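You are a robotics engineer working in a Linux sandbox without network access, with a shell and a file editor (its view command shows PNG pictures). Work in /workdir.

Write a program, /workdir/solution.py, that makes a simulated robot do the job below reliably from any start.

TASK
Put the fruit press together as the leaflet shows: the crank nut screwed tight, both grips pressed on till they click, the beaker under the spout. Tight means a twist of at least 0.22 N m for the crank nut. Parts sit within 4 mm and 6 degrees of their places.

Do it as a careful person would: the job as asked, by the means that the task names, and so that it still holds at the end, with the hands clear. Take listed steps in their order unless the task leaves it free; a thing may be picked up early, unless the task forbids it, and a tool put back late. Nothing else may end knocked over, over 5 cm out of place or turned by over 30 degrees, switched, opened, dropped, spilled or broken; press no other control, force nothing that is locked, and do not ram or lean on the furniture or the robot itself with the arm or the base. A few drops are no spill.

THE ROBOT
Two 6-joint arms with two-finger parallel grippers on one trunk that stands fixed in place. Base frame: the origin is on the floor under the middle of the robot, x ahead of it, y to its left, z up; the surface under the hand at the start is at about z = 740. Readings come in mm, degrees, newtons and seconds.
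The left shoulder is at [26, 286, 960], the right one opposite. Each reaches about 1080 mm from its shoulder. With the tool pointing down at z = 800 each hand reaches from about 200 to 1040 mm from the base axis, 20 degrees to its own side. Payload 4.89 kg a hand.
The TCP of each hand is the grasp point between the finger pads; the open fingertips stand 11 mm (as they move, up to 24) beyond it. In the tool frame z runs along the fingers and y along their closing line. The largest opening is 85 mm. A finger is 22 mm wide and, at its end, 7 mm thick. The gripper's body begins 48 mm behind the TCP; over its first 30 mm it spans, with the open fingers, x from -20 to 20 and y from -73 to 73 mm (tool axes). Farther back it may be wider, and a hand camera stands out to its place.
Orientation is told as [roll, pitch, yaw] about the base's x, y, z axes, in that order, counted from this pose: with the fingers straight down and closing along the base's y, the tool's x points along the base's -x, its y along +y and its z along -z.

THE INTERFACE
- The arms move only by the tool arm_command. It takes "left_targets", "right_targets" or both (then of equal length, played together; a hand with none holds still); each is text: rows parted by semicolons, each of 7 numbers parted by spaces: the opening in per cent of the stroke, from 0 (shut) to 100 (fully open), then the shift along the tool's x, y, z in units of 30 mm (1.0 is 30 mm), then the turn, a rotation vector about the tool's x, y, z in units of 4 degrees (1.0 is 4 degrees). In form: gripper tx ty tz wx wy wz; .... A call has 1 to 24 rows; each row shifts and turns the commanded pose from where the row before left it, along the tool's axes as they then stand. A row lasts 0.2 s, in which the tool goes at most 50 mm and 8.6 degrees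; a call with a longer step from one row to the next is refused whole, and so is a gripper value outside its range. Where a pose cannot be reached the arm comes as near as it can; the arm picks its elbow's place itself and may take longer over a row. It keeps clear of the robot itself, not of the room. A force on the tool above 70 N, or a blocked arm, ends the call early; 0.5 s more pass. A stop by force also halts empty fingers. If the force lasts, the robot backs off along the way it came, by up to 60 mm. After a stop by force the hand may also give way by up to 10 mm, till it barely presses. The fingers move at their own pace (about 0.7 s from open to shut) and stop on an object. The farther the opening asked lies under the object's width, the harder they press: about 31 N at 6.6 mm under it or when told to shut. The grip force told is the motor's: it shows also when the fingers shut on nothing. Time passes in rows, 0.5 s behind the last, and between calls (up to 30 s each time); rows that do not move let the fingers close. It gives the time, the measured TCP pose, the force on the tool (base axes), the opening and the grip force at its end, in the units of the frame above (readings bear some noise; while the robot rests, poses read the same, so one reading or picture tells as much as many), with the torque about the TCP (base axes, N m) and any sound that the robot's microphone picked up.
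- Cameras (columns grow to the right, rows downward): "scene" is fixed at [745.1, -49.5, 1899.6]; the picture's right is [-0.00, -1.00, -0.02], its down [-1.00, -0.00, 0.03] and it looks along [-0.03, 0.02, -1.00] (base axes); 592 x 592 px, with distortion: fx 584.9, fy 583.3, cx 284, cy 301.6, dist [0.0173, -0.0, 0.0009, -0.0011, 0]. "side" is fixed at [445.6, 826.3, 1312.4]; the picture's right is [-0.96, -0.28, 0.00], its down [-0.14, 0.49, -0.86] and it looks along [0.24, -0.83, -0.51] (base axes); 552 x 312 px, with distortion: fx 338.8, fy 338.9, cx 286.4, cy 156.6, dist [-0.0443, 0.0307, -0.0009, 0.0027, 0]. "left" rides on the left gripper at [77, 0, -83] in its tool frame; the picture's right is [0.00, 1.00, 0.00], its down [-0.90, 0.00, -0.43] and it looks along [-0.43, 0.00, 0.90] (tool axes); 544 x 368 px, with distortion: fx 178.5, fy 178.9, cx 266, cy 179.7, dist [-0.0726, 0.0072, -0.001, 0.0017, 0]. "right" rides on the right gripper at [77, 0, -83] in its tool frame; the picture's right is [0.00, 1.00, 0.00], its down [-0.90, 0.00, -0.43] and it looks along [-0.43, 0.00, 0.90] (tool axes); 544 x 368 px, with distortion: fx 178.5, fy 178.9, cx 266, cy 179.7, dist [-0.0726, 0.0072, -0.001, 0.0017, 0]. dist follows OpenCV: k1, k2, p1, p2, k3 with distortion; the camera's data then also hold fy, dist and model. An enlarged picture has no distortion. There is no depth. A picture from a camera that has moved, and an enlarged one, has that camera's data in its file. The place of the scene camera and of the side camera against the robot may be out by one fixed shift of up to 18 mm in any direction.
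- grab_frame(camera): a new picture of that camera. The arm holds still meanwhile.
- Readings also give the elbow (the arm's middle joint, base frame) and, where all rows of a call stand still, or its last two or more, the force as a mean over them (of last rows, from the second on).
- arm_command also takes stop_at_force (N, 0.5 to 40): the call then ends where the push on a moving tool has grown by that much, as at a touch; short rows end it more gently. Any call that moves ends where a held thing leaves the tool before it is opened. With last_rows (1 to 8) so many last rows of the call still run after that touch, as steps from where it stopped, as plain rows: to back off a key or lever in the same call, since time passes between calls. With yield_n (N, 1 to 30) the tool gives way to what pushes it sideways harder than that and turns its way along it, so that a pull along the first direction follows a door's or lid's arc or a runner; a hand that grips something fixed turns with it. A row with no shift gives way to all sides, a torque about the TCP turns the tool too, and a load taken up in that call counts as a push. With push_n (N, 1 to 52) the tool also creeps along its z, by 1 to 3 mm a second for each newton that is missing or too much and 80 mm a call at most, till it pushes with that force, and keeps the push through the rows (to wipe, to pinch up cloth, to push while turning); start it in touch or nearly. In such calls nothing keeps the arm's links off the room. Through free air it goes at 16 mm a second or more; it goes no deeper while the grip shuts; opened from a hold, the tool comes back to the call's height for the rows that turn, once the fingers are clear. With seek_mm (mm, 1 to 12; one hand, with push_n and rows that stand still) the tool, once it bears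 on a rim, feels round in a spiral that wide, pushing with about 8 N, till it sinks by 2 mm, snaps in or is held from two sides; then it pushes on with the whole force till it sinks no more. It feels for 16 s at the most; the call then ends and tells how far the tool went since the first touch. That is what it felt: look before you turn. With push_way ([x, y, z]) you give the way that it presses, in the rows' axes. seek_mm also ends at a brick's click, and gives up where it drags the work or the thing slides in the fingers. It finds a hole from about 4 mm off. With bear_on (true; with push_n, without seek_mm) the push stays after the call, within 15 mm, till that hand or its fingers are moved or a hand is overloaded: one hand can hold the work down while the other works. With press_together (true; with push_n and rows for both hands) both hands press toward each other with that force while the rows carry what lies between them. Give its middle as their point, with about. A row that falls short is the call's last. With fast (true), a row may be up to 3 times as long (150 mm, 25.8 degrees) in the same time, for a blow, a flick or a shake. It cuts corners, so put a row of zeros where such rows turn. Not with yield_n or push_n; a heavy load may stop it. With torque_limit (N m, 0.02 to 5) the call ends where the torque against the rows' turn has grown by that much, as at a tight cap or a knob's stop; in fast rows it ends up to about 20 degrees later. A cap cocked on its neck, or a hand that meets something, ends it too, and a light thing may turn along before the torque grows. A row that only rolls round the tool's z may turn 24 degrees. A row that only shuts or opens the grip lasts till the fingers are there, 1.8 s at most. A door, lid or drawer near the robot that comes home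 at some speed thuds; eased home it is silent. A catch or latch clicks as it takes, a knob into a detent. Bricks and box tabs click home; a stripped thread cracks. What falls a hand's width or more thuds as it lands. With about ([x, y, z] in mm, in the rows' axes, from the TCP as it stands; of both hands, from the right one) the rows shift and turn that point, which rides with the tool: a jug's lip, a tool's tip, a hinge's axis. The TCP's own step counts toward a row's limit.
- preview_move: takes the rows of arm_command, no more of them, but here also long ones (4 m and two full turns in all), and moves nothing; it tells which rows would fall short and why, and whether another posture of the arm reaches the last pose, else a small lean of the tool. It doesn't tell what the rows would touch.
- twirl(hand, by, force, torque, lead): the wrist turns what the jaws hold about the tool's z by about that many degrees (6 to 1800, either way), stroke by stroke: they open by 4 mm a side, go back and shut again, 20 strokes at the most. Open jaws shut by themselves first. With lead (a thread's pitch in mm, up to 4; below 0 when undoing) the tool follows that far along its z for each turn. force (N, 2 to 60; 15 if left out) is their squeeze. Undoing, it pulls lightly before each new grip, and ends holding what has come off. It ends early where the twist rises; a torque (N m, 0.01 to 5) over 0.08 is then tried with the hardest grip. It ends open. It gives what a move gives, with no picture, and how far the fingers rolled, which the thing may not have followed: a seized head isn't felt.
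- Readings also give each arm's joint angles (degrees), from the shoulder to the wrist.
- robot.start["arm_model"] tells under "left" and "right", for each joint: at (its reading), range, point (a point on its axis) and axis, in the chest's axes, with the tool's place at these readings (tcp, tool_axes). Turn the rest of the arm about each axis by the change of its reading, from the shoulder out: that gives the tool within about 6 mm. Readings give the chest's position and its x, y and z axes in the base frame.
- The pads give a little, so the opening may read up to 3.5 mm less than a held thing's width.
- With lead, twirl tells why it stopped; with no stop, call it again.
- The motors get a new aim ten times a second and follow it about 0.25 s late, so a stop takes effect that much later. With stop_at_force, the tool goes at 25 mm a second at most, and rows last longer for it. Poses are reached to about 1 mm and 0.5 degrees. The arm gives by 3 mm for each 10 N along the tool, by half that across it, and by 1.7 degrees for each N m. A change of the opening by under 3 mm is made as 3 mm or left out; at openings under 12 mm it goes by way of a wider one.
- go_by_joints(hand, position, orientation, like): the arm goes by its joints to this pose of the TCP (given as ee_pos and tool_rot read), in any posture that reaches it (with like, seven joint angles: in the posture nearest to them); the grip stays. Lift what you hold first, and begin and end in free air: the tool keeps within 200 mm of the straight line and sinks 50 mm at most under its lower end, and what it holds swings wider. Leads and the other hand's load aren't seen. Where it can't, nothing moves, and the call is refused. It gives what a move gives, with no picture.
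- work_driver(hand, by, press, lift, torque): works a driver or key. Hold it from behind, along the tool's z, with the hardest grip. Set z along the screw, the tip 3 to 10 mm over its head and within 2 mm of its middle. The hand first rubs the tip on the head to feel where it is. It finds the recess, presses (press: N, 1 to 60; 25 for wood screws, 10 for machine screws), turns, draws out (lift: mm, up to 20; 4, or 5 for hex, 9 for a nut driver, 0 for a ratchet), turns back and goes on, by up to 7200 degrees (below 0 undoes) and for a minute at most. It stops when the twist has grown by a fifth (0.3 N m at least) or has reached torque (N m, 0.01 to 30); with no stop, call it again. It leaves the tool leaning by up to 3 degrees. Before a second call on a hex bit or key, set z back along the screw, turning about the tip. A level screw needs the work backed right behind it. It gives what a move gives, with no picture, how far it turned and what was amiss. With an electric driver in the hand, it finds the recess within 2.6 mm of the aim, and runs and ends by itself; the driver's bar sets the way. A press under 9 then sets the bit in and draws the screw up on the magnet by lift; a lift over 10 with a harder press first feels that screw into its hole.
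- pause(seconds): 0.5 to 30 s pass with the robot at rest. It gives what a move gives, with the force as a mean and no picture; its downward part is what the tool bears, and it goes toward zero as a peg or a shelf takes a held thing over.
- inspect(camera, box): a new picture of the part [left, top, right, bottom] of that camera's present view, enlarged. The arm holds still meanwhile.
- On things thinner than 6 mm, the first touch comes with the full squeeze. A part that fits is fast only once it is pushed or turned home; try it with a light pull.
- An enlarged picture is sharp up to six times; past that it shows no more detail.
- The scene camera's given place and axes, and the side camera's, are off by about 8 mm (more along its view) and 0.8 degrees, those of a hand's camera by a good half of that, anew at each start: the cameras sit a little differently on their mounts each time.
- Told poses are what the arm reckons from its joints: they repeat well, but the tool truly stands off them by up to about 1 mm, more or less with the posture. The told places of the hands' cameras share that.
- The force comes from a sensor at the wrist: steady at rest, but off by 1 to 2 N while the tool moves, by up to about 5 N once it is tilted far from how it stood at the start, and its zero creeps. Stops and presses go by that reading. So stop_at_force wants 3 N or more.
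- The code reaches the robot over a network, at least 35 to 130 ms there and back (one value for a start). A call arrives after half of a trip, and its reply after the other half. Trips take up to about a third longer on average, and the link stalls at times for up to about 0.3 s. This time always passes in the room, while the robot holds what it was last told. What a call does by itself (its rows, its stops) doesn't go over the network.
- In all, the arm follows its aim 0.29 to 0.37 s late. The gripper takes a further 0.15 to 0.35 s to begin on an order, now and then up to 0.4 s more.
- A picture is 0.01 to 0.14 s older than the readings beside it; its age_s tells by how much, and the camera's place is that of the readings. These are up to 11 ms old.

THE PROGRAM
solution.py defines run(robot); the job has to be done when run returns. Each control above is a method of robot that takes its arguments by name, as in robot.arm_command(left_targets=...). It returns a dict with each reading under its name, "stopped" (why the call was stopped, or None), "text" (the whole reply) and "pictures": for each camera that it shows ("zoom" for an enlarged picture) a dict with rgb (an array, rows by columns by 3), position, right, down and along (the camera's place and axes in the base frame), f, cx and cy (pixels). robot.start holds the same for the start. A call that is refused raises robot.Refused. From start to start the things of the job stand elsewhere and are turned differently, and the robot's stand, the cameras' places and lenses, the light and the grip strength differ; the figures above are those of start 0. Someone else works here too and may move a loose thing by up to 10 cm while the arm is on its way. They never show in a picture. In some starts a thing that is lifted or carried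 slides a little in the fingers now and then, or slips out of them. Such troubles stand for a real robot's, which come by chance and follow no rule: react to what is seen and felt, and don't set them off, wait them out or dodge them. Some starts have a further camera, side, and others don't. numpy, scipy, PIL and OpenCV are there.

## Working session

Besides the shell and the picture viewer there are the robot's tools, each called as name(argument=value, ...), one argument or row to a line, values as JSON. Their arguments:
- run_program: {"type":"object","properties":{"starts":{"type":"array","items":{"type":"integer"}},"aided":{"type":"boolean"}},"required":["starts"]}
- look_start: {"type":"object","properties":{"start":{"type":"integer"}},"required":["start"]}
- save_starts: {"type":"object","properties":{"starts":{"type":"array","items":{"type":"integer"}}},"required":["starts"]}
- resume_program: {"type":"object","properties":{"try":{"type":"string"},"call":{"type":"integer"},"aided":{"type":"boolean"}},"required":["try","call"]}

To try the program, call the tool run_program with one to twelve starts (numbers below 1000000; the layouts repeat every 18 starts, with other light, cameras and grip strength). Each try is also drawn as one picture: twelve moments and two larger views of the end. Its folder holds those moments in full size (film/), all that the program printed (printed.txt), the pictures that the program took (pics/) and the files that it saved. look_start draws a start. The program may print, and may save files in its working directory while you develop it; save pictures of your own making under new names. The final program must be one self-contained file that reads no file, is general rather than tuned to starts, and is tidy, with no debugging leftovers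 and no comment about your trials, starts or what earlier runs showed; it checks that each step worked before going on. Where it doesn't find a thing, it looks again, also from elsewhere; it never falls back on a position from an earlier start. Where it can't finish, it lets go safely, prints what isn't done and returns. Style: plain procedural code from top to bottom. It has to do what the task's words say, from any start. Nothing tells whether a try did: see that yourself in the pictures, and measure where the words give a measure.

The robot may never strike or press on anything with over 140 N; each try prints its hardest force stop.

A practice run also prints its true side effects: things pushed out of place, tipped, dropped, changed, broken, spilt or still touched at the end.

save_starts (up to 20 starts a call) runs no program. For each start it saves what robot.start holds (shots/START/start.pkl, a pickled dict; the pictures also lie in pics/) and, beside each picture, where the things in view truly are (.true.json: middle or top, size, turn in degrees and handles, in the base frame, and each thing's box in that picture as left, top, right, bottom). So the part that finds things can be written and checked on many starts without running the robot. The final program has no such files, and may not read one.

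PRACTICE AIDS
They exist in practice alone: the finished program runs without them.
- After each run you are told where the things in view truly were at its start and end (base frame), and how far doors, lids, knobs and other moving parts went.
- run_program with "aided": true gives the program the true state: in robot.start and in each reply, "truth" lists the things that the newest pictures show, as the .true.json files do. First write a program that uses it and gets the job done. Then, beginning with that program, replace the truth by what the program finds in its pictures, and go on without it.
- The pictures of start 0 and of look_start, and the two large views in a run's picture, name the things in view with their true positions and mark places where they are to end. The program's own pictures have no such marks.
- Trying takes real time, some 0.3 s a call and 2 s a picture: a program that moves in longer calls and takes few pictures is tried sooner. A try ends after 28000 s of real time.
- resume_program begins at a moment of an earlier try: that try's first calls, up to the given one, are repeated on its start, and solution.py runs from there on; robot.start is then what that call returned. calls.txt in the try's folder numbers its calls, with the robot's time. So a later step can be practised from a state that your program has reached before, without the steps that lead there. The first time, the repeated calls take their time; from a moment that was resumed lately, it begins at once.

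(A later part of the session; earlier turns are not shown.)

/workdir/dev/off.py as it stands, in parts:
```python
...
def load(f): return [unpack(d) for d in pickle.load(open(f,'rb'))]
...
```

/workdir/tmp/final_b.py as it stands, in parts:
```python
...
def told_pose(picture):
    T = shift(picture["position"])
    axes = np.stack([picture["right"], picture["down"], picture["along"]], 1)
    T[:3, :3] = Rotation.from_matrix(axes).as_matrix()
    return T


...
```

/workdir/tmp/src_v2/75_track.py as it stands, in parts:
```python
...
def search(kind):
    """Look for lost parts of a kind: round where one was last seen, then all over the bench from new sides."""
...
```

run_program(
  starts=[200,201,202,203,204,205,206,207,208],
  aided=false,
)

```text
start 200: the program ran to its end; ended at 1688 s after 874 calls; force stops 0; side effects: none; picture: runs/029_start200/film.png
truly, at the start (base frame, mm): drain disc middle [541.0, -149.0, 762.0], turned 90.0 degrees; pressing plate middle [569.0, -321.0, 765.0], turned -105.0 degrees; packing block middle [368.0, -123.0, 770.0], turned 166.0 degrees; packing block middle [375.0, -250.0, 770.0], turned -90.0 degrees; thrust washer middle [384.0, -386.0, 757.0], turned 72.0 degrees; oak stave middle [295.0, 449.0, 807.0], turned -152.0 degrees; oak stave middle [299.0, 237.0, 807.0], turned 71.0 degrees; oak stave middle [512.0, 263.0, 757.0], turned -89.0 degrees; oak stave middle [391.0, 173.0, 757.0], turned -140.0 degrees; oak stave middle [254.0, 104.0, 757.0], turned 32.0 degrees; oak stave middle [226.0, 446.0, 757.0], turned -35.0 degrees; oak stave middle [235.0, 138.0, 770.0], turned -43.0 degrees; oak stave middle [247.0, 52.0, 807.0], turned -130.0 degrees; oak stave middle [505.0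, 215.0, 757.0], turned 73.0 degrees; oak stave middle [510.0, 171.0, 757.0], turned 87.0 degrees; iron hoop middle [475.0, 360.0, 761.0], turned -90.0 degrees
truly, at the end (base frame, mm): drain disc middle [451.0, 30.0, 828.0], turned 93.0 degrees; pressing plate middle [450.0, 30.0, 851.0], turned -34.0 degrees; packing block middle [451.0, 30.0, 882.0], turned 170.0 degrees; packing block middle [450.0, 30.0, 918.0], turned -25.0 degrees; thrust washer middle [450.0, 29.0, 941.0], turned 138.0 degrees; oak stave middle [502.0, 68.0, 873.0], turned 126.0 degrees; oak stave middle [515.0, 30.0, 873.0], turned -90.0 degrees; oak stave middle [430.0, 92.0, 873.0], turned 18.0 degrees; oak stave middle [430.0, -33.0, 873.0], turned 162.0 degrees; oak stave middle [471.0, 92.0, 873.0], turned -18.0 degrees; oak stave middle [385.0, 29.0, 873.0], turned 90.0 degrees; oak stave middle [471.0, -32.0, 873.0], turned 18.0 degrees; oak stave middle [503.0, -8.0, 873.0], turned -126.0 degrees; oak stave middle [397.0, -9.0, 873.0], turned 126.0 degrees; oak stave middle [398.0, 67.0, 873.0], turned -126.0 degrees; iron hoop middle [449.0, 30.0, 921.0], turned -60.0 degrees

start 201: the program ran to its end; ended at 1576 s after 789 calls; force stops 0; side effects: none; picture: runs/029_start201/film.png
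truly, at the start (base frame, mm): drain disc middle [787.0, -193.0, 762.0], turned 6.0 degrees; pressing plate middle [795.0, -320.0, 765.0], turned -90.0 degrees; packing block middle [652.0, -131.0, 770.0], turned -31.0 degrees; packing block middle [676.0, -276.0, 770.0], turned 149.0 degrees; thrust washer middle [613.0, -404.0, 755.0], turned -163.0 degrees; oak stave middle [628.0, 454.0, 807.0], turned -32.0 degrees; oak stave middle [535.0, 215.0, 766.0], turned -50.0 degrees; oak stave middle [533.0, 345.0, 807.0], turned 61.0 degrees; oak stave middle [549.0, 144.0, 771.0], turned -97.0 degrees; oak stave middle [568.0, 78.0, 757.0], turned -177.0 degrees; oak stave middle [669.0, 383.0, 757.0], turned -178.0 degrees; oak stave middle [688.0, 240.0, 757.0], turned 142.0 degrees; oak stave middle [597.0, 322.0, 807.0], turned 43.0 degrees; oak stave middle [532.0, 114.0, 757.0], turned 5.0 degrees; oak stave middle [832.0, 239.0, 757.0], turned -168.0 degrees; iron hoop middle [775.0, 360.0, 761.0], turned -90.0 degrees
truly, at the end (base frame, mm): drain disc middle [749.0, 30.0, 828.0], turned 19.0 degrees; pressing plate middle [750.0, 29.0, 851.0], turned -24.0 degrees; packing block middle [749.0, 29.0, 882.0], turned 22.0 degrees; packing block middle [749.0, 30.0, 918.0], turned 175.0 degrees; thrust washer middle [749.0, 30.0, 941.0], turned -52.0 degrees; oak stave middle [801.0, -8.0, 873.0], turned 54.0 degrees; oak stave middle [769.0, -32.0, 873.0], turned -162.0 degrees; oak stave middle [802.0, 67.0, 873.0], turned -54.0 degrees; oak stave middle [730.0, 92.0, 873.0], turned -162.0 degrees; oak stave middle [698.0, 68.0, 873.0], turned -126.0 degrees; oak stave middle [685.0, 30.0, 873.0], turned 90.0 degrees; oak stave middle [770.0, 92.0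, 873.0], turned 162.0 degrees; oak stave middle [815.0, 29.0, 873.0], turned -90.0 degrees; oak stave middle [697.0, -8.0, 873.0], turned -54.0 degrees; oak stave middle [730.0, -31.0, 873.0], turned -18.0 degrees; iron hoop middle [750.0, 30.0, 921.0], turned -136.0 degrees

start 202: the program ran to its end; ended at 1651 s after 803 calls; force stops 0; side effects: none; picture: runs/029_start202/film.png
truly, at the start (base frame, mm): drain disc middle [751.0, -88.0, 762.0], turned 7.0 degrees; pressing plate middle [814.0, -247.0, 765.0], turned 0.0 degrees; packing block middle [646.0, -12.0, 770.0], turned -5.0 degrees; packing block middle [571.0, -154.0, 770.0], turned -81.0 degrees; thrust washer middle [673.0, -303.0, 756.0], turned -99.0 degrees; oak stave middle [529.0, 527.0, 757.0], turned 168.0 degrees; oak stave middle [554.0, 458.0, 807.0], turned -90.0 degrees; oak stave middle [690.0, 333.0, 757.0], turned -179.0 degrees; oak stave middle [569.0, 273.0, 799.0], turned 176.0 degrees; oak stave middle [534.0, 217.0, 757.0], turned 48.0 degrees; oak stave middle [578.0, 433.0, 773.0], turned -52.0 degrees; oak stave middle [664.0, 452.0, 807.0], turned 11.0 degrees; oak stave middle [731.0, 291.0, 757.0], turned 11.0 degrees; oak stave middle [754.0, 362.0, 807.0], turned -167.0 degrees; oak stave middle [531.0, 371.0, 766.0], turned -87.0 degrees; iron hoop middle [775.0, 460.0, 761.0], turned -90.0 degrees
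truly, at the end (base frame, mm): drain disc middle [750.0, 130.0, 828.0], turned -35.0 degrees; pressing plate middle [750.0, 130.0, 851.0], turned 66.0 degrees; packing block middle [750.0, 130.0, 918.0], turned 40.0 degrees; packing block middle [751.0, 130.0, 882.0], turned -104.0 degrees; thrust washer middle [750.0, 129.0, 941.0], turned 1.0 degrees; oak stave middle [697.0, 168.0, 873.0], turned -126.0 degrees; oak stave middle [803.0, 92.0, 873.0], turned -126.0 degrees; oak stave middle [686.0, 130.0, 873.0], turned 90.0 degrees; oak stave middle [815.0, 130.0, 873.0], turned 90.0 degrees; oak stave middle [697.0, 92.0, 873.0], turned 126.0 degrees; oak stave middle [769.0, 191.0, 873.0], turned 162.0 degrees; oak stave middle [802.0, 168.0, 873.0], turned -54.0 degrees; oak stave middle [730.0, 192.0, 873.0], turned 18.0 degrees; oak stave middle [770.0, 69.0, 873.0], turned -162.0 degrees; oak stave middle [730.0, 68.0, 873.0], turned 162.0 degrees; iron hoop middle [750.0, 129.0, 921.0], turned -166.0 degrees

start 203: the program ran to its end; ended at 1577 s after 776 calls; force stops 0; side effects: none; picture: runs/029_start203/film.png
truly, at the start (base frame, mm): drain disc middle [605.0, -127.0, 762.0], turned 9.0 degrees; pressing plate middle [545.0, -270.0, 765.0], turned -90.0 degrees; packing block middle [389.0, -64.0, 770.0], turned 1.0 degrees; packing block middle [416.0, -165.0, 770.0], turned -115.0 degrees; thrust washer middle [426.0, -355.0, 755.0], turned 31.0 degrees; oak stave middle [387.0, 518.0, 754.0], turned 99.0 degrees; oak stave middle [366.0, 299.0, 773.0], turned 91.0 degrees; oak stave middle [589.0, 267.0, 757.0], turned -179.0 degrees; oak stave middle [468.0, 213.0, 757.0], turned 125.0 degrees; oak stave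 middle [305.0, 30.0, 757.0], turned -148.0 degrees; oak stave middle [410.0, 439.0, 807.0], turned -106.0 degrees; oak stave middle [505.0, 280.0, 774.0], turned 65.0 degrees; oak stave middle [289.0, 187.0, 757.0], turned 59.0 degrees; oak stave middle [477.0, 261.0, 807.0], turned -131.0 degrees; oak stave middle [435.0, 255.0, 766.0], turned 140.0 degrees; iron hoop middle [525.0, 410.0, 761.0], turned -90.0 degrees
truly, at the end (base frame, mm): drain disc middle [501.0, 80.0, 828.0], turned -2.0 degrees; pressing plate middle [499.0, 80.0, 851.0], turned 5.0 degrees; packing block middle [500.0, 80.0, 918.0], turned 17.0 degrees; packing block middle [499.0, 80.0, 882.0], turned -41.0 degrees; thrust washer middle [500.0, 80.0, 941.0], turned 164.0 degrees; oak stave middle [448.0, 118.0, 873.0], turned 54.0 degrees; oak stave middle [520.0, 19.0, 873.0], turned 18.0 degrees; oak stave middle [448.0, 42.0, 873.0], turned 126.0 degrees; oak stave middle [480.0, 142.0, 873.0], turned -162.0 degrees; oak stave middle [520.0, 142.0, 873.0], turned 162.0 degrees; oak stave middle [566.0, 80.0, 873.0], turned 90.0 degrees; oak stave middle [553.0, 118.0, 873.0], turned -54.0 degrees; oak stave middle [480.0, 18.0, 873.0], turned -18.0 degrees; oak stave middle [552.0, 42.0, 873.0], turned -126.0 degrees; oak stave middle [436.0, 80.0, 873.0], turned -90.0 degrees; iron hoop middle [500.0, 81.0, 921.0], turned -85.0 degrees

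start 204: the program ran to its end; ended at 1700 s after 860 calls; force stops 0; side effects: none; picture: runs/029_start204/film.png
truly, at the start (base frame, mm): drain disc middle [851.0, -91.0, 762.0], turned -2.0 degrees; pressing plate middle [891.0, -276.0, 765.0], turned -154.0 degrees; packing block middle [716.0, -91.0, 770.0], turned -74.0 degrees; packing block middle [692.0, -228.0, 770.0], turned 47.0 degrees; thrust washer middle [598.0, -316.0, 757.0], turned 92.0 degrees; oak stave middle [703.0, 505.0, 757.0], turned 66.0 degrees; oak stave middle [596.0, 355.0, 772.0], turned 126.0 degrees; oak stave middle [567.0, 175.0, 754.0], turned -7.0 degrees; oak stave middle [623.0, 306.0, 772.0], turned -33.0 degrees; oak stave middle [669.0, 311.0, 807.0], turned 29.0 degrees; oak stave middle [563.0, 365.0, 752.0], turned 2.0 degrees; oak stave middle [703.0, 385.0, 807.0], turned 75.0 degrees; oak stave middle [720.0, 307.0, 757.0], turned -173.0 degrees; oak stave middle [717.0, 205.0, 807.0], turned -159.0 degrees; oak stave middle [805.0, 214.0, 757.0], turned -75.0 degrees; iron hoop middle [825.0, 410.0, 761.0], turned -90.0 degrees
truly, at the end (base frame, mm): drain disc middle [801.0, 80.0, 828.0], turned -39.0 degrees; pressing plate middle [800.0, 79.0, 851.0], turned -176.0 degrees; packing block middle [800.0, 80.0, 882.0], turned -117.0 degrees; packing block middle [800.0, 79.0, 918.0], turned 110.0 degrees; thrust washer middle [800.0, 80.0, 941.0], turned 92.0 degrees; oak stave middle [780.0, 19.0, 873.0], turned 162.0 degrees; oak stave middle [821.0, 142.0, 873.0], turned -18.0 degrees; oak stave middle [780.0, 142.0, 873.0], turned 18.0 degrees; oak stave middle [820.0, 17.0, 873.0], turned -162.0 degrees; oak stave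 middle [853.0, 118.0, 873.0], turned -54.0 degrees; oak stave middle [748.0, 118.0, 873.0], turned 54.0 degrees; oak stave middle [865.0, 79.0, 873.0], turned -90.0 degrees; oak stave middle [735.0, 80.0, 873.0], turned 90.0 degrees; oak stave middle [853.0, 41.0, 873.0], turned -126.0 degrees; oak stave middle [747.0, 42.0, 873.0], turned -54.0 degrees; iron hoop middle [800.0, 80.0, 921.0], turned -59.0 degrees

start 205: the program ran to its end; ended at 1825 s after 912 calls; force stops 0; side effects: none; picture: runs/029_start205/film.png
truly, at the start (base frame, mm): drain disc middle [854.0, -141.0, 762.0], turned 96.0 degrees; pressing plate middle [897.0, -298.0, 765.0], turned 157.0 degrees; packing block middle [725.0, -110.0, 770.0], turned -90.0 degrees; packing block middle [716.0, -208.0, 770.0], turned 178.0 degrees; thrust washer middle [703.0, -274.0, 757.0], turned -62.0 degrees; oak stave middle [632.0, 446.0, 807.0], turned -104.0 degrees; oak stave middle [721.0, 360.0, 757.0], turned -169.0 degrees; oak stave middle [853.0, 298.0, 757.0], turned -113.0 degrees; oak stave middle [608.0, 61.0, 757.0], turned 32.0 degrees; oak stave middle [659.0, 273.0, 807.0], turned -115.0 degrees; oak stave middle [576.0, 363.0, 757.0], turned -178.0 degrees; oak stave middle [761.0, 252.0, 757.0], turned -177.0 degrees; oak stave middle [720.0, 251.0, 807.0], turned 63.0 degrees; oak stave middle [638.0, 335.0, 807.0], turned 78.0 degrees; oak stave middle [687.0, -55.0, 757.0], turned 131.0 degrees; iron hoop middle [825.0, 410.0, 761.0], turned -90.0 degrees
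truly, at the end (base frame, mm): drain disc middle [800.0, 79.0, 828.0], turned 72.0 degrees; pressing plate middle [799.0, 80.0, 851.0], turned -145.0 degrees; packing block middle [800.0, 79.0, 882.0], turned -34.0 degrees; packing block middle [799.0, 79.0, 918.0], turned -113.0 degrees; thrust washer middle [799.0, 79.0, 941.0], turned 4.0 degrees; oak stave middle [852.0, 117.0, 873.0], turned 126.0 degrees; oak stave middle [747.0, 118.0, 873.0], turned 54.0 degrees; oak stave middle [748.0, 42.0, 873.0], turned 126.0 degrees; oak stave middle [780.0, 141.0, 873.0], turned 18.0 degrees; oak stave middle [819.0, 18.0, 873.0], turned -162.0 degrees; oak stave middle [735.0, 80.0, 873.0], turned 90.0 degrees; oak stave middle [820.0, 141.0, 873.0], turned 162.0 degrees; oak stave middle [865.0, 80.0, 873.0], turned -90.0 degrees; oak stave middle [852.0, 41.0, 873.0], turned 54.0 degrees; oak stave middle [780.0, 18.0, 873.0], turned -18.0 degrees; iron hoop middle [800.0, 79.0, 922.0], turned -108.0 degrees

start 206: the program ran to its end; ended at 1643 s after 811 calls; force stops 0; side effects: none; picture: runs/029_start206/film.png
truly, at the start (base frame, mm): drain disc middle [829.0, -92.0, 762.0], turned 90.0 degrees; pressing plate middle [852.0, -249.0, 765.0], turned -28.0 degrees; packing block middle [681.0, -30.0, 770.0], turned 20.0 degrees; packing block middle [672.0, -129.0, 770.0], turned 67.0 degrees; thrust washer middle [682.0, -308.0, 754.0], turned 152.0 degrees; oak stave middle [596.0, 493.0, 757.0], turned 172.0 degrees; oak stave middle [545.0, 151.0, 757.0], turned 7.0 degrees; oak stave middle [588.0, 211.0, 760.0], turned 175.0 degrees; oak stave middle [668.0, 287.0, 757.0], turned 179.0 degrees; oak stave middle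 [669.0, 376.0, 807.0], turned -101.0 degrees; oak stave middle [534.0, 572.0, 753.0], turned -65.0 degrees; oak stave middle [602.0, 333.0, 807.0], turned -147.0 degrees; oak stave middle [739.0, 252.0, 757.0], turned 84.0 degrees; oak stave middle [613.0, 393.0, 807.0], turned 80.0 degrees; oak stave middle [741.0, 278.0, 763.0], turned -97.0 degrees; iron hoop middle [775.0, 460.0, 761.0], turned -90.0 degrees
truly, at the end (base frame, mm): drain disc middle [751.0, 130.0, 828.0], turned 65.0 degrees; pressing plate middle [749.0, 130.0, 851.0], turned 42.0 degrees; packing block middle [750.0, 129.0, 918.0], turned 87.0 degrees; packing block middle [750.0, 129.0, 882.0], turned 139.0 degrees; thrust washer middle [749.0, 130.0, 941.0], turned -109.0 degrees; oak stave middle [685.0, 130.0, 873.0], turned -90.0 degrees; oak stave middle [770.0, 191.0, 873.0], turned -18.0 degrees; oak stave middle [769.0, 68.0, 873.0], turned -162.0 degrees; oak stave middle [697.0, 168.0, 873.0], turned 54.0 degrees; oak stave middle [815.0, 130.0, 873.0], turned 90.0 degrees; oak stave middle [698.0, 91.0, 873.0], turned 126.0 degrees; oak stave middle [803.0, 92.0, 873.0], turned -126.0 degrees; oak stave middle [731.0, 191.0, 873.0], turned 18.0 degrees; oak stave middle [802.0, 167.0, 873.0], turned -54.0 degrees; oak stave middle [730.0, 68.0, 873.0], turned -18.0 degrees; iron hoop middle [749.0, 130.0, 921.0], turned -130.0 degrees

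start 207: the program ran to its end; ended at 1621 s after 805 calls; force stops 0; side effects: none; picture: runs/029_start207/film.png
truly, at the start (base frame, mm): drain disc middle [495.0, -170.0, 762.0], turned -90.0 degrees; pressing plate middle [583.0, -329.0, 764.0], turned -94.0 degrees; packing block middle [375.0, -160.0, 770.0], turned -90.0 degrees; packing block middle [356.0, -264.0, 770.0], turned -52.0 degrees; thrust washer middle [375.0, -340.0, 757.0], turned -90.0 degrees; oak stave middle [212.0, 433.0, 751.0], turned 180.0 degrees; oak stave middle [348.0, 345.0, 806.0], turned -76.0 degrees; oak stave middle [350.0, 158.0, 769.0], turned 165.0 degrees; oak stave middle [245.0, 122.0, 765.0], turned -71.0 degrees; oak stave middle [387.0, -107.0, 757.0], turned 88.0 degrees; oak stave middle [519.0, 537.0, 745.0], turned -23.0 degrees; oak stave middle [326.0, 358.0, 807.0], turned -90.0 degrees; oak stave middle [227.0, 269.0, 764.0], turned 100.0 degrees; oak stave middle [399.0, 143.0, 797.0], turned 38.0 degrees; oak stave middle [260.0, 77.0, 757.0], turned 168.0 degrees; iron hoop middle [475.0, 360.0, 761.0], turned -90.0 degrees
truly, at the end (base frame, mm): drain disc middle [450.0, 30.0, 828.0], turned -50.0 degrees; pressing plate middle [450.0, 30.0, 851.0], turned -55.0 degrees; packing block middle [450.0, 30.0, 918.0], turned -32.0 degrees; packing block middle [450.0, 30.0, 882.0], turned 18.0 degrees; thrust washer middle [450.0, 30.0, 941.0], turned -40.0 degrees; oak stave middle [385.0, 30.0, 873.0], turned -90.0 degrees; oak stave middle [502.0, -9.0, 873.0], turned -126.0 degrees; oak stave middle [397.0, -8.0, 873.0], turned 126.0 degrees; oak stave middle [470.0, -32.0, 873.0], turned 18.0 degrees; oak stave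 middle [430.0, -32.0, 873.0], turned -18.0 degrees; oak stave middle [397.0, 69.0, 873.0], turned -126.0 degrees; oak stave middle [503.0, 68.0, 873.0], turned 126.0 degrees; oak stave middle [429.0, 92.0, 873.0], turned -162.0 degrees; oak stave middle [515.0, 30.0, 873.0], turned -90.0 degrees; oak stave middle [470.0, 91.0, 873.0], turned 162.0 degrees; iron hoop middle [449.0, 30.0, 921.0], turned -118.0 degrees

start 208: the program ran to its end; ended at 1685 s after 865 calls; force stops 0; side effects: none; picture: runs/029_start208/film.png
truly, at the start (base frame, mm): drain disc middle [645.0, -153.0, 762.0], turned 117.0 degrees; pressing plate middle [638.0, -297.0, 765.0], turned -2.0 degrees; packing block middle [458.0, -87.0, 770.0], turned -106.0 degrees; packing block middle [475.0, -200.0, 770.0], turned -90.0 degrees; thrust washer middle [475.0, -290.0, 757.0], turned -90.0 degrees; oak stave middle [389.0, 520.0, 752.0], turned 90.0 degrees; oak stave middle [361.0, 147.0, 757.0], turned -49.0 degrees; oak stave middle [331.0, 252.0, 765.0], turned 57.0 degrees; oak stave middle [536.0, 202.0, 757.0], turned -89.0 degrees; oak stave middle [356.0, -63.0, 757.0], turned -120.0 degrees; oak stave middle [464.0, 450.0, 807.0], turned -121.0 degrees; oak stave middle [429.0, 246.0, 772.0], turned -103.0 degrees; oak stave middle [511.0, 263.0, 807.0], turned 45.0 degrees; oak stave middle [565.0, 279.0, 757.0], turned -32.0 degrees; oak stave middle [489.0, 297.0, 757.0], turned 141.0 degrees; iron hoop middle [575.0, 410.0, 761.0], turned -90.0 degrees
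truly, at the end (base frame, mm): drain disc middle [551.0, 80.0, 828.0], turned 74.0 degrees; pressing plate middle [550.0, 80.0, 851.0], turned 75.0 degrees; packing block middle [551.0, 80.0, 882.0], turned -48.0 degrees; packing block middle [550.0, 80.0, 918.0], turned -13.0 degrees; thrust washer middle [551.0, 80.0, 941.0], turned 16.0 degrees; oak stave middle [486.0, 80.0, 873.0], turned -90.0 degrees; oak stave middle [497.0, 41.0, 873.0], turned -54.0 degrees; oak stave middle [602.0, 118.0, 873.0], turned 126.0 degrees; oak stave middle [498.0, 118.0, 873.0], turned -126.0 degrees; oak stave middle [530.0, 141.0, 873.0], turned 18.0 degrees; oak stave middle [602.0, 41.0, 873.0], turned -126.0 degrees; oak stave middle [569.0, 18.0, 873.0], turned -162.0 degrees; oak stave middle [615.0, 80.0, 873.0], turned -90.0 degrees; oak stave middle [570.0, 141.0, 873.0], turned 162.0 degrees; oak stave middle [530.0, 19.0, 873.0], turned -18.0 degrees; iron hoop middle [550.0, 80.0, 921.0], turned -132.0 degrees
```

```bash
cd /workdir && ls runs/029_start200 runs/029_start200/film && ls runs/029_start200/pics | wc -l && ls runs/029_start200/pics | tail -8 && tail -22 runs/029_start200/calls.txt && cat runs/029_start20*/printed.txt | head
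```

```text
runs/029_start200:
calls.txt
film
film.png
pics
printed.txt
solution.py

runs/029_start200/film:
00_0s.png
01_36s.png
02_86s.png
03_160s.png
04_254s.png
05_357s.png
06_552s.png
07_762s.png
08_949s.png
09_1116s.png
10_1466s.png
11_1688s.png
722
928_zoom.json
928_zoom.png
929_zoom.json
929_zoom.png
930_zoom.json
930_zoom.png
931_zoom.json
931_zoom.png
853 1659.8 s arm_command
854 1662.1 s arm_command
855 1662.2 s inspect
856 1662.3 s inspect
857 1662.5 s inspect
858 1662.6 s inspect
859 1663.9 s arm_command
860 1666.1 s arm_command
861 1668.3 s arm_command
862 1669.8 s arm_command
863 1670.8 s arm_command
864 1672.2 s arm_command
865 1673.5 s arm_command
866 1675.2 s arm_command
867 1675.3 s inspect
868 1675.4 s inspect
869 1675.6 s inspect
870 1675.7 s inspect
871 1681.5 s arm_command
872 1682.4 s arm_command
873 1687.5 s arm_command
874 1688.4 s arm_command
```

View /workdir/runs/029_start200/film.png

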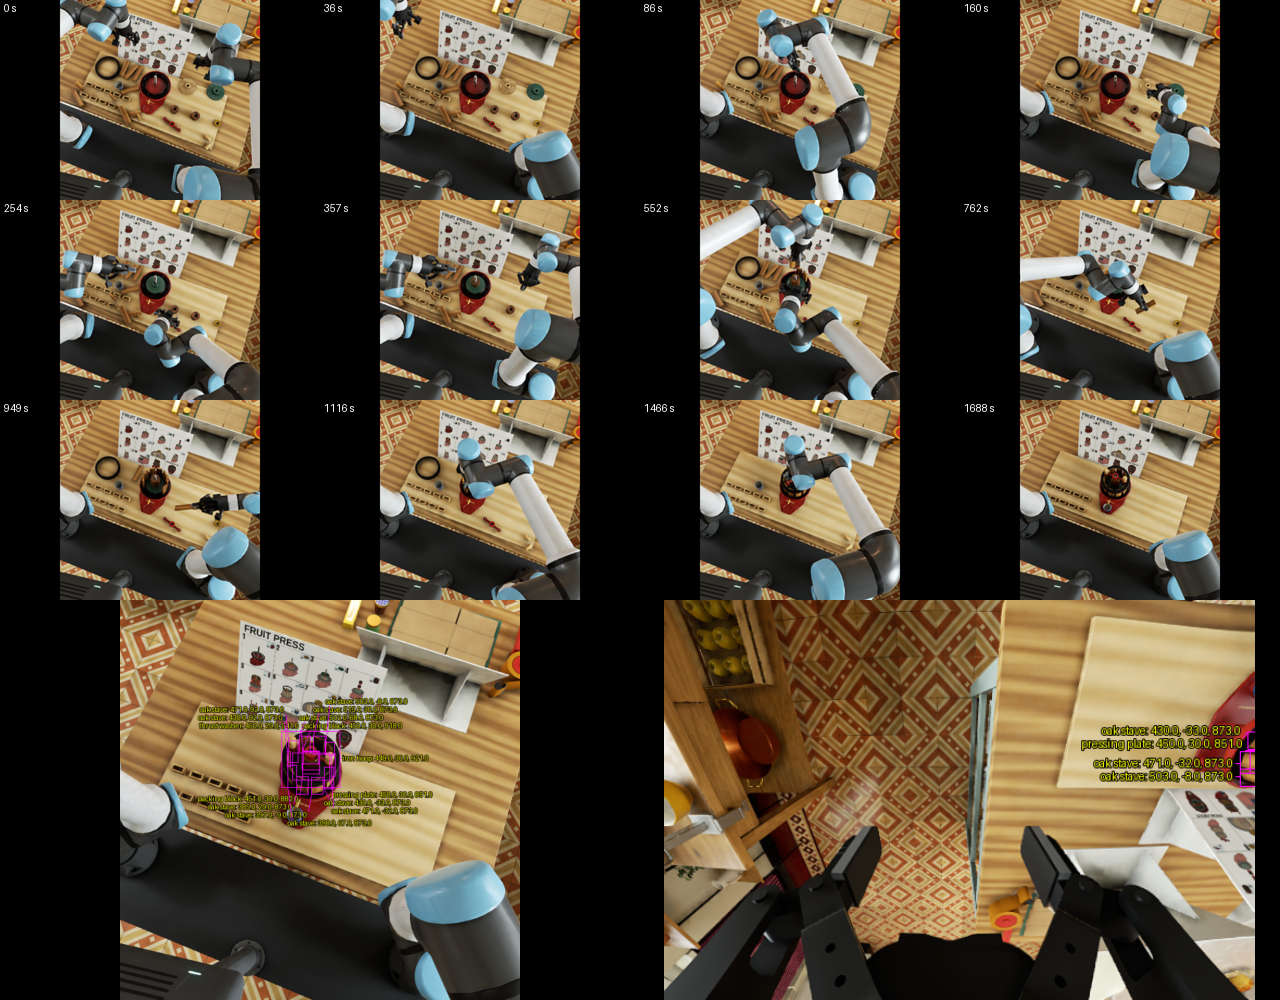

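```bash
cd /workdir && cat > dev/ends.py <<'EOF'
import sys, glob, re
import numpy as np, cv2
rows=[]
for d in sys.argv[2:]:
    fs=sorted(glob.glob(d+'/pics/*_zoom.png'), key=lambda f:int(re.search(r'(\d+)_zoom',f).group(1)))
    ims=[cv2.resize(cv2.imread(f),(400,270),interpolation=cv2.INTER_AREA) for f in fs[-4:]]
    r=np.hstack(ims); cv2.putText(r,d.split('start')[-1],(5,22),0,0.8,(0,255,255),2)
    rows.append(r)
cv2.imwrite(sys.argv[1],np.vstack(rows))
EOF
python dev/ends.py tmp/a.png runs/029_start20[0-4] && python dev/ends.py tmp/b.png runs/029_start20[5-8]
```

```text
(no output)
```

View /workdir/tmp/a.png

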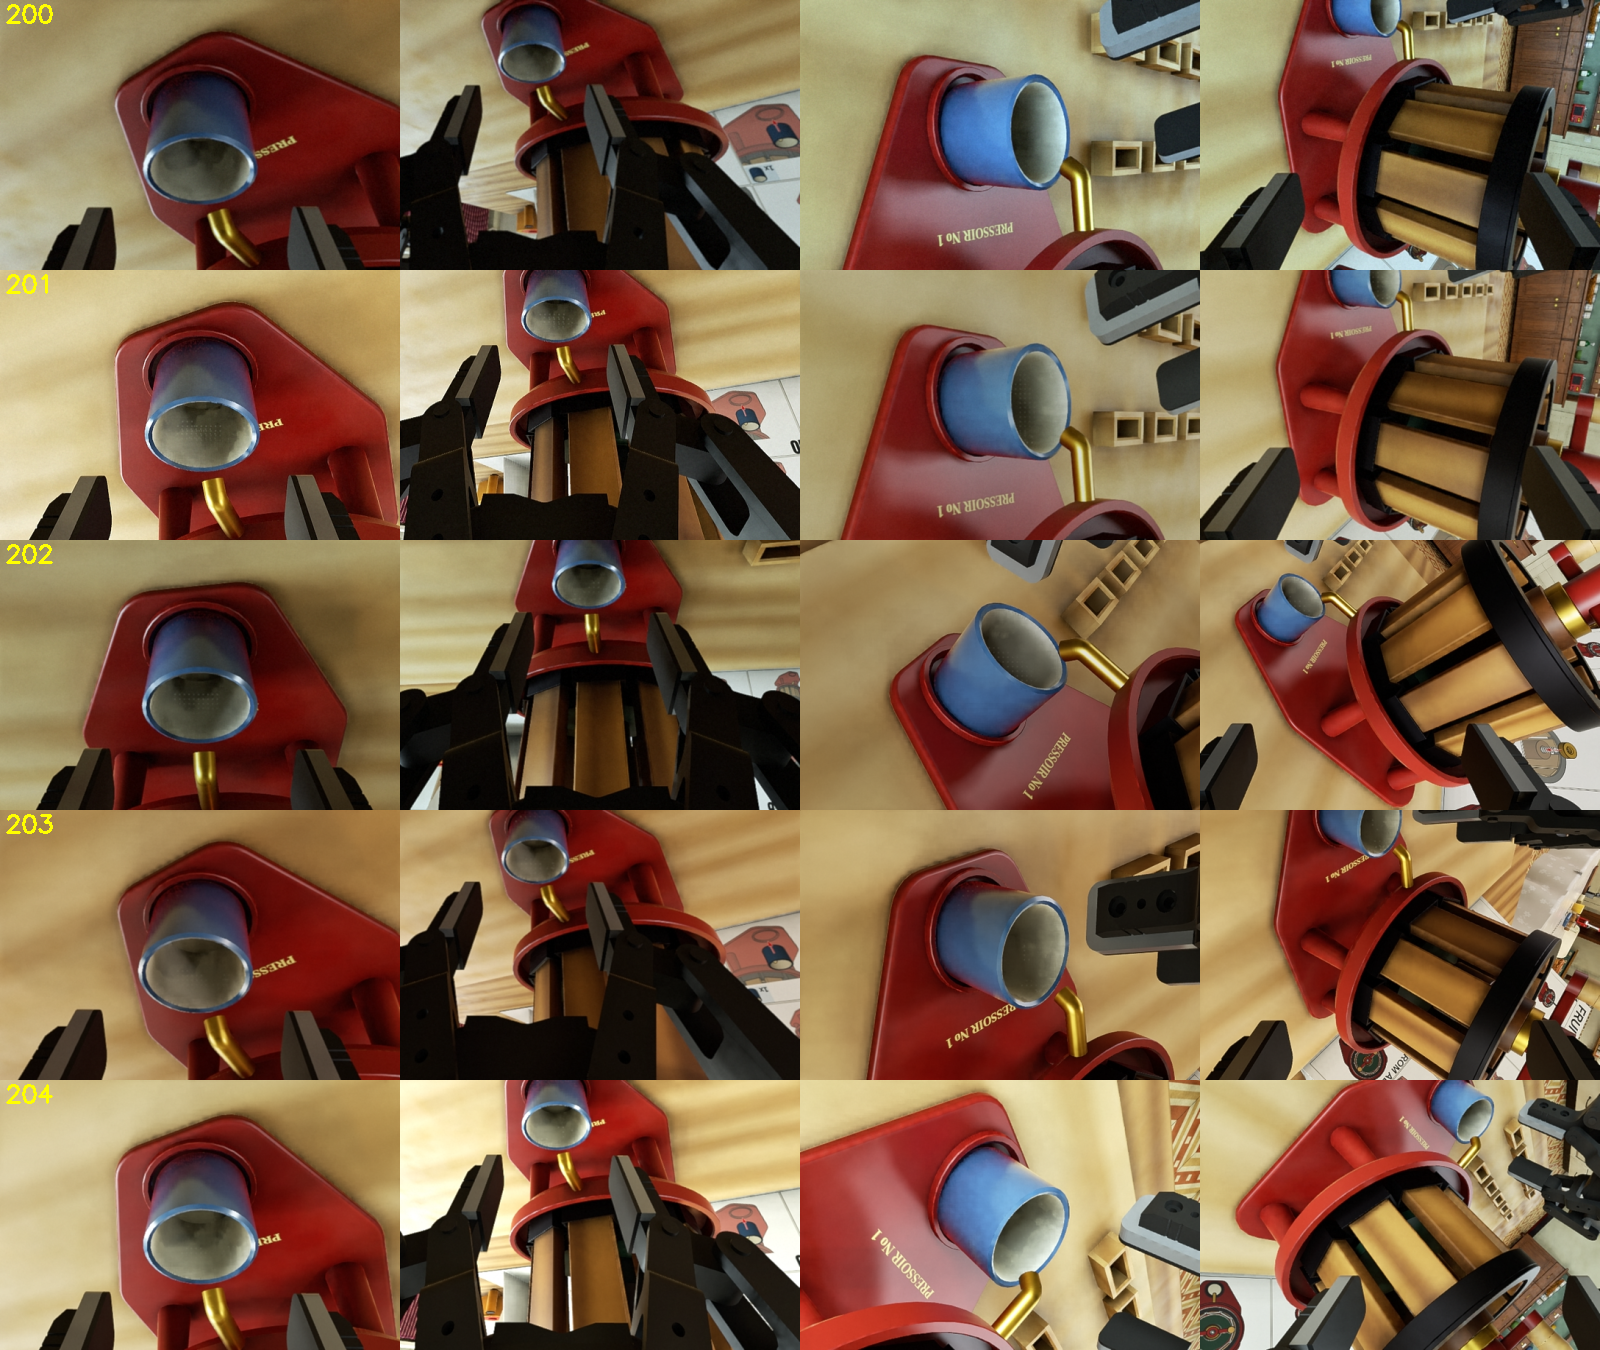

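View /workdir/tmp/b.png

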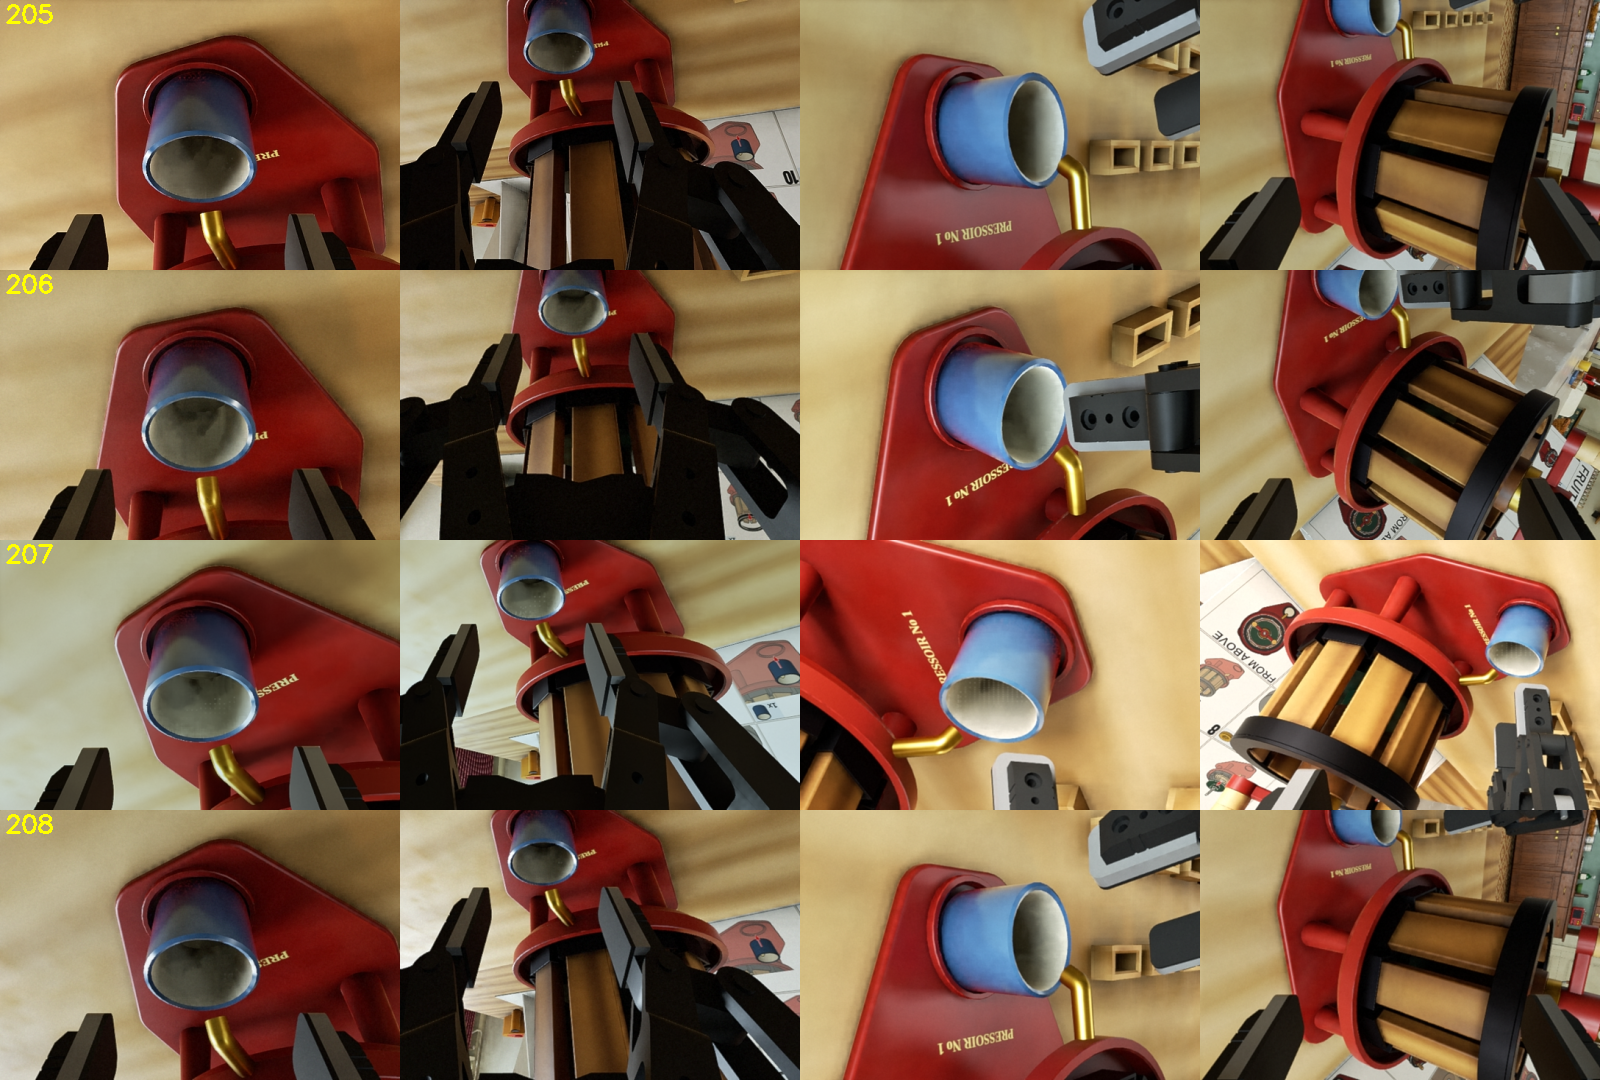

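```bash
cd /workdir && cat runs/029_start200/pics/931_zoom.json | head -c 700; echo; cat > dev/tops.py <<'EOF'
import sys, glob, re, json
import numpy as np, cv2
# usage: tops.py out dir:x:y ...
rows=[]
for a in sys.argv[2:]:
    d,x,y=a.split(':'); top=np.array([float(x),float(y),972.])
    fs=sorted(glob.glob(d+'/pics/*_zoom.png'), key=lambda f:int(re.search(r'(\d+)_zoom',f).group(1)))
    ims=[]
    for f in fs[::-1]:
        j=json.load(open(f[:-3]+'json'))
        R=np.array([j['right'],j['down'],j['along']]); p=R@(top-np.array(j['position']))
        if p[2]<60: continue
        im=cv2.imread(f); h,w=im.shape[:2]
        u=np.array([j['cx'],j['cy']])+j['f']*p[:2]/p[2]; r=j['f']*62/p[2]
        if u[0]-1.0*r<0 or u[0]+1.0*r>w or u[1]-0.7*r<0 or u[1]+0.7*r>h: continue
        s=135/r; M=np.array([[s,0,200-s*u[0]],[0,s,135-s*u[1]]])
        o=cv2.warpAffine(im,M,(400,270),flags=cv2.INTER_CUBIC); o=(255*(o/255.)**0.75).astype(np.uint8)
        cv2.putText(o,f.split('/')[-1][:4]+'/'+fs[-1].split('/')[-1][:3],(270,262),0,0.6,(0,255,255),1); ims.append(o)
        if len(ims)==4: break
    r=np.hstack(ims+[np.zeros((270,400,3),np.uint8)]*(4-len(ims))); cv2.putText(r,d.split('start')[-1],(5,22),0,0.8,(0,255,255),2)
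    rows.append(r)
cv2.imwrite(sys.argv[1],np.vstack(rows))
EOF
R=runs/029_start; python dev/tops.py tmp/a.png ${R}200:450:30 ${R}201:750:30 ${R}202:750:130 ${R}203:500:80 ${R}204:800:80; python dev/tops.py tmp/b.png ${R}205:800:80 ${R}206:750:130 ${R}207:450:30 ${R}208:550:80
```

```text
{"position": [319.8, -184.2, 949.3], "right": [-0.0017, 0.5074, 0.8617], "down": [0.9313, -0.3132, 0.1863], "along": [0.3644, 0.8028, -0.4719], "f": 399.8, "cx": 292.0, "cy": 173.3, "age_s": 0.075}
```

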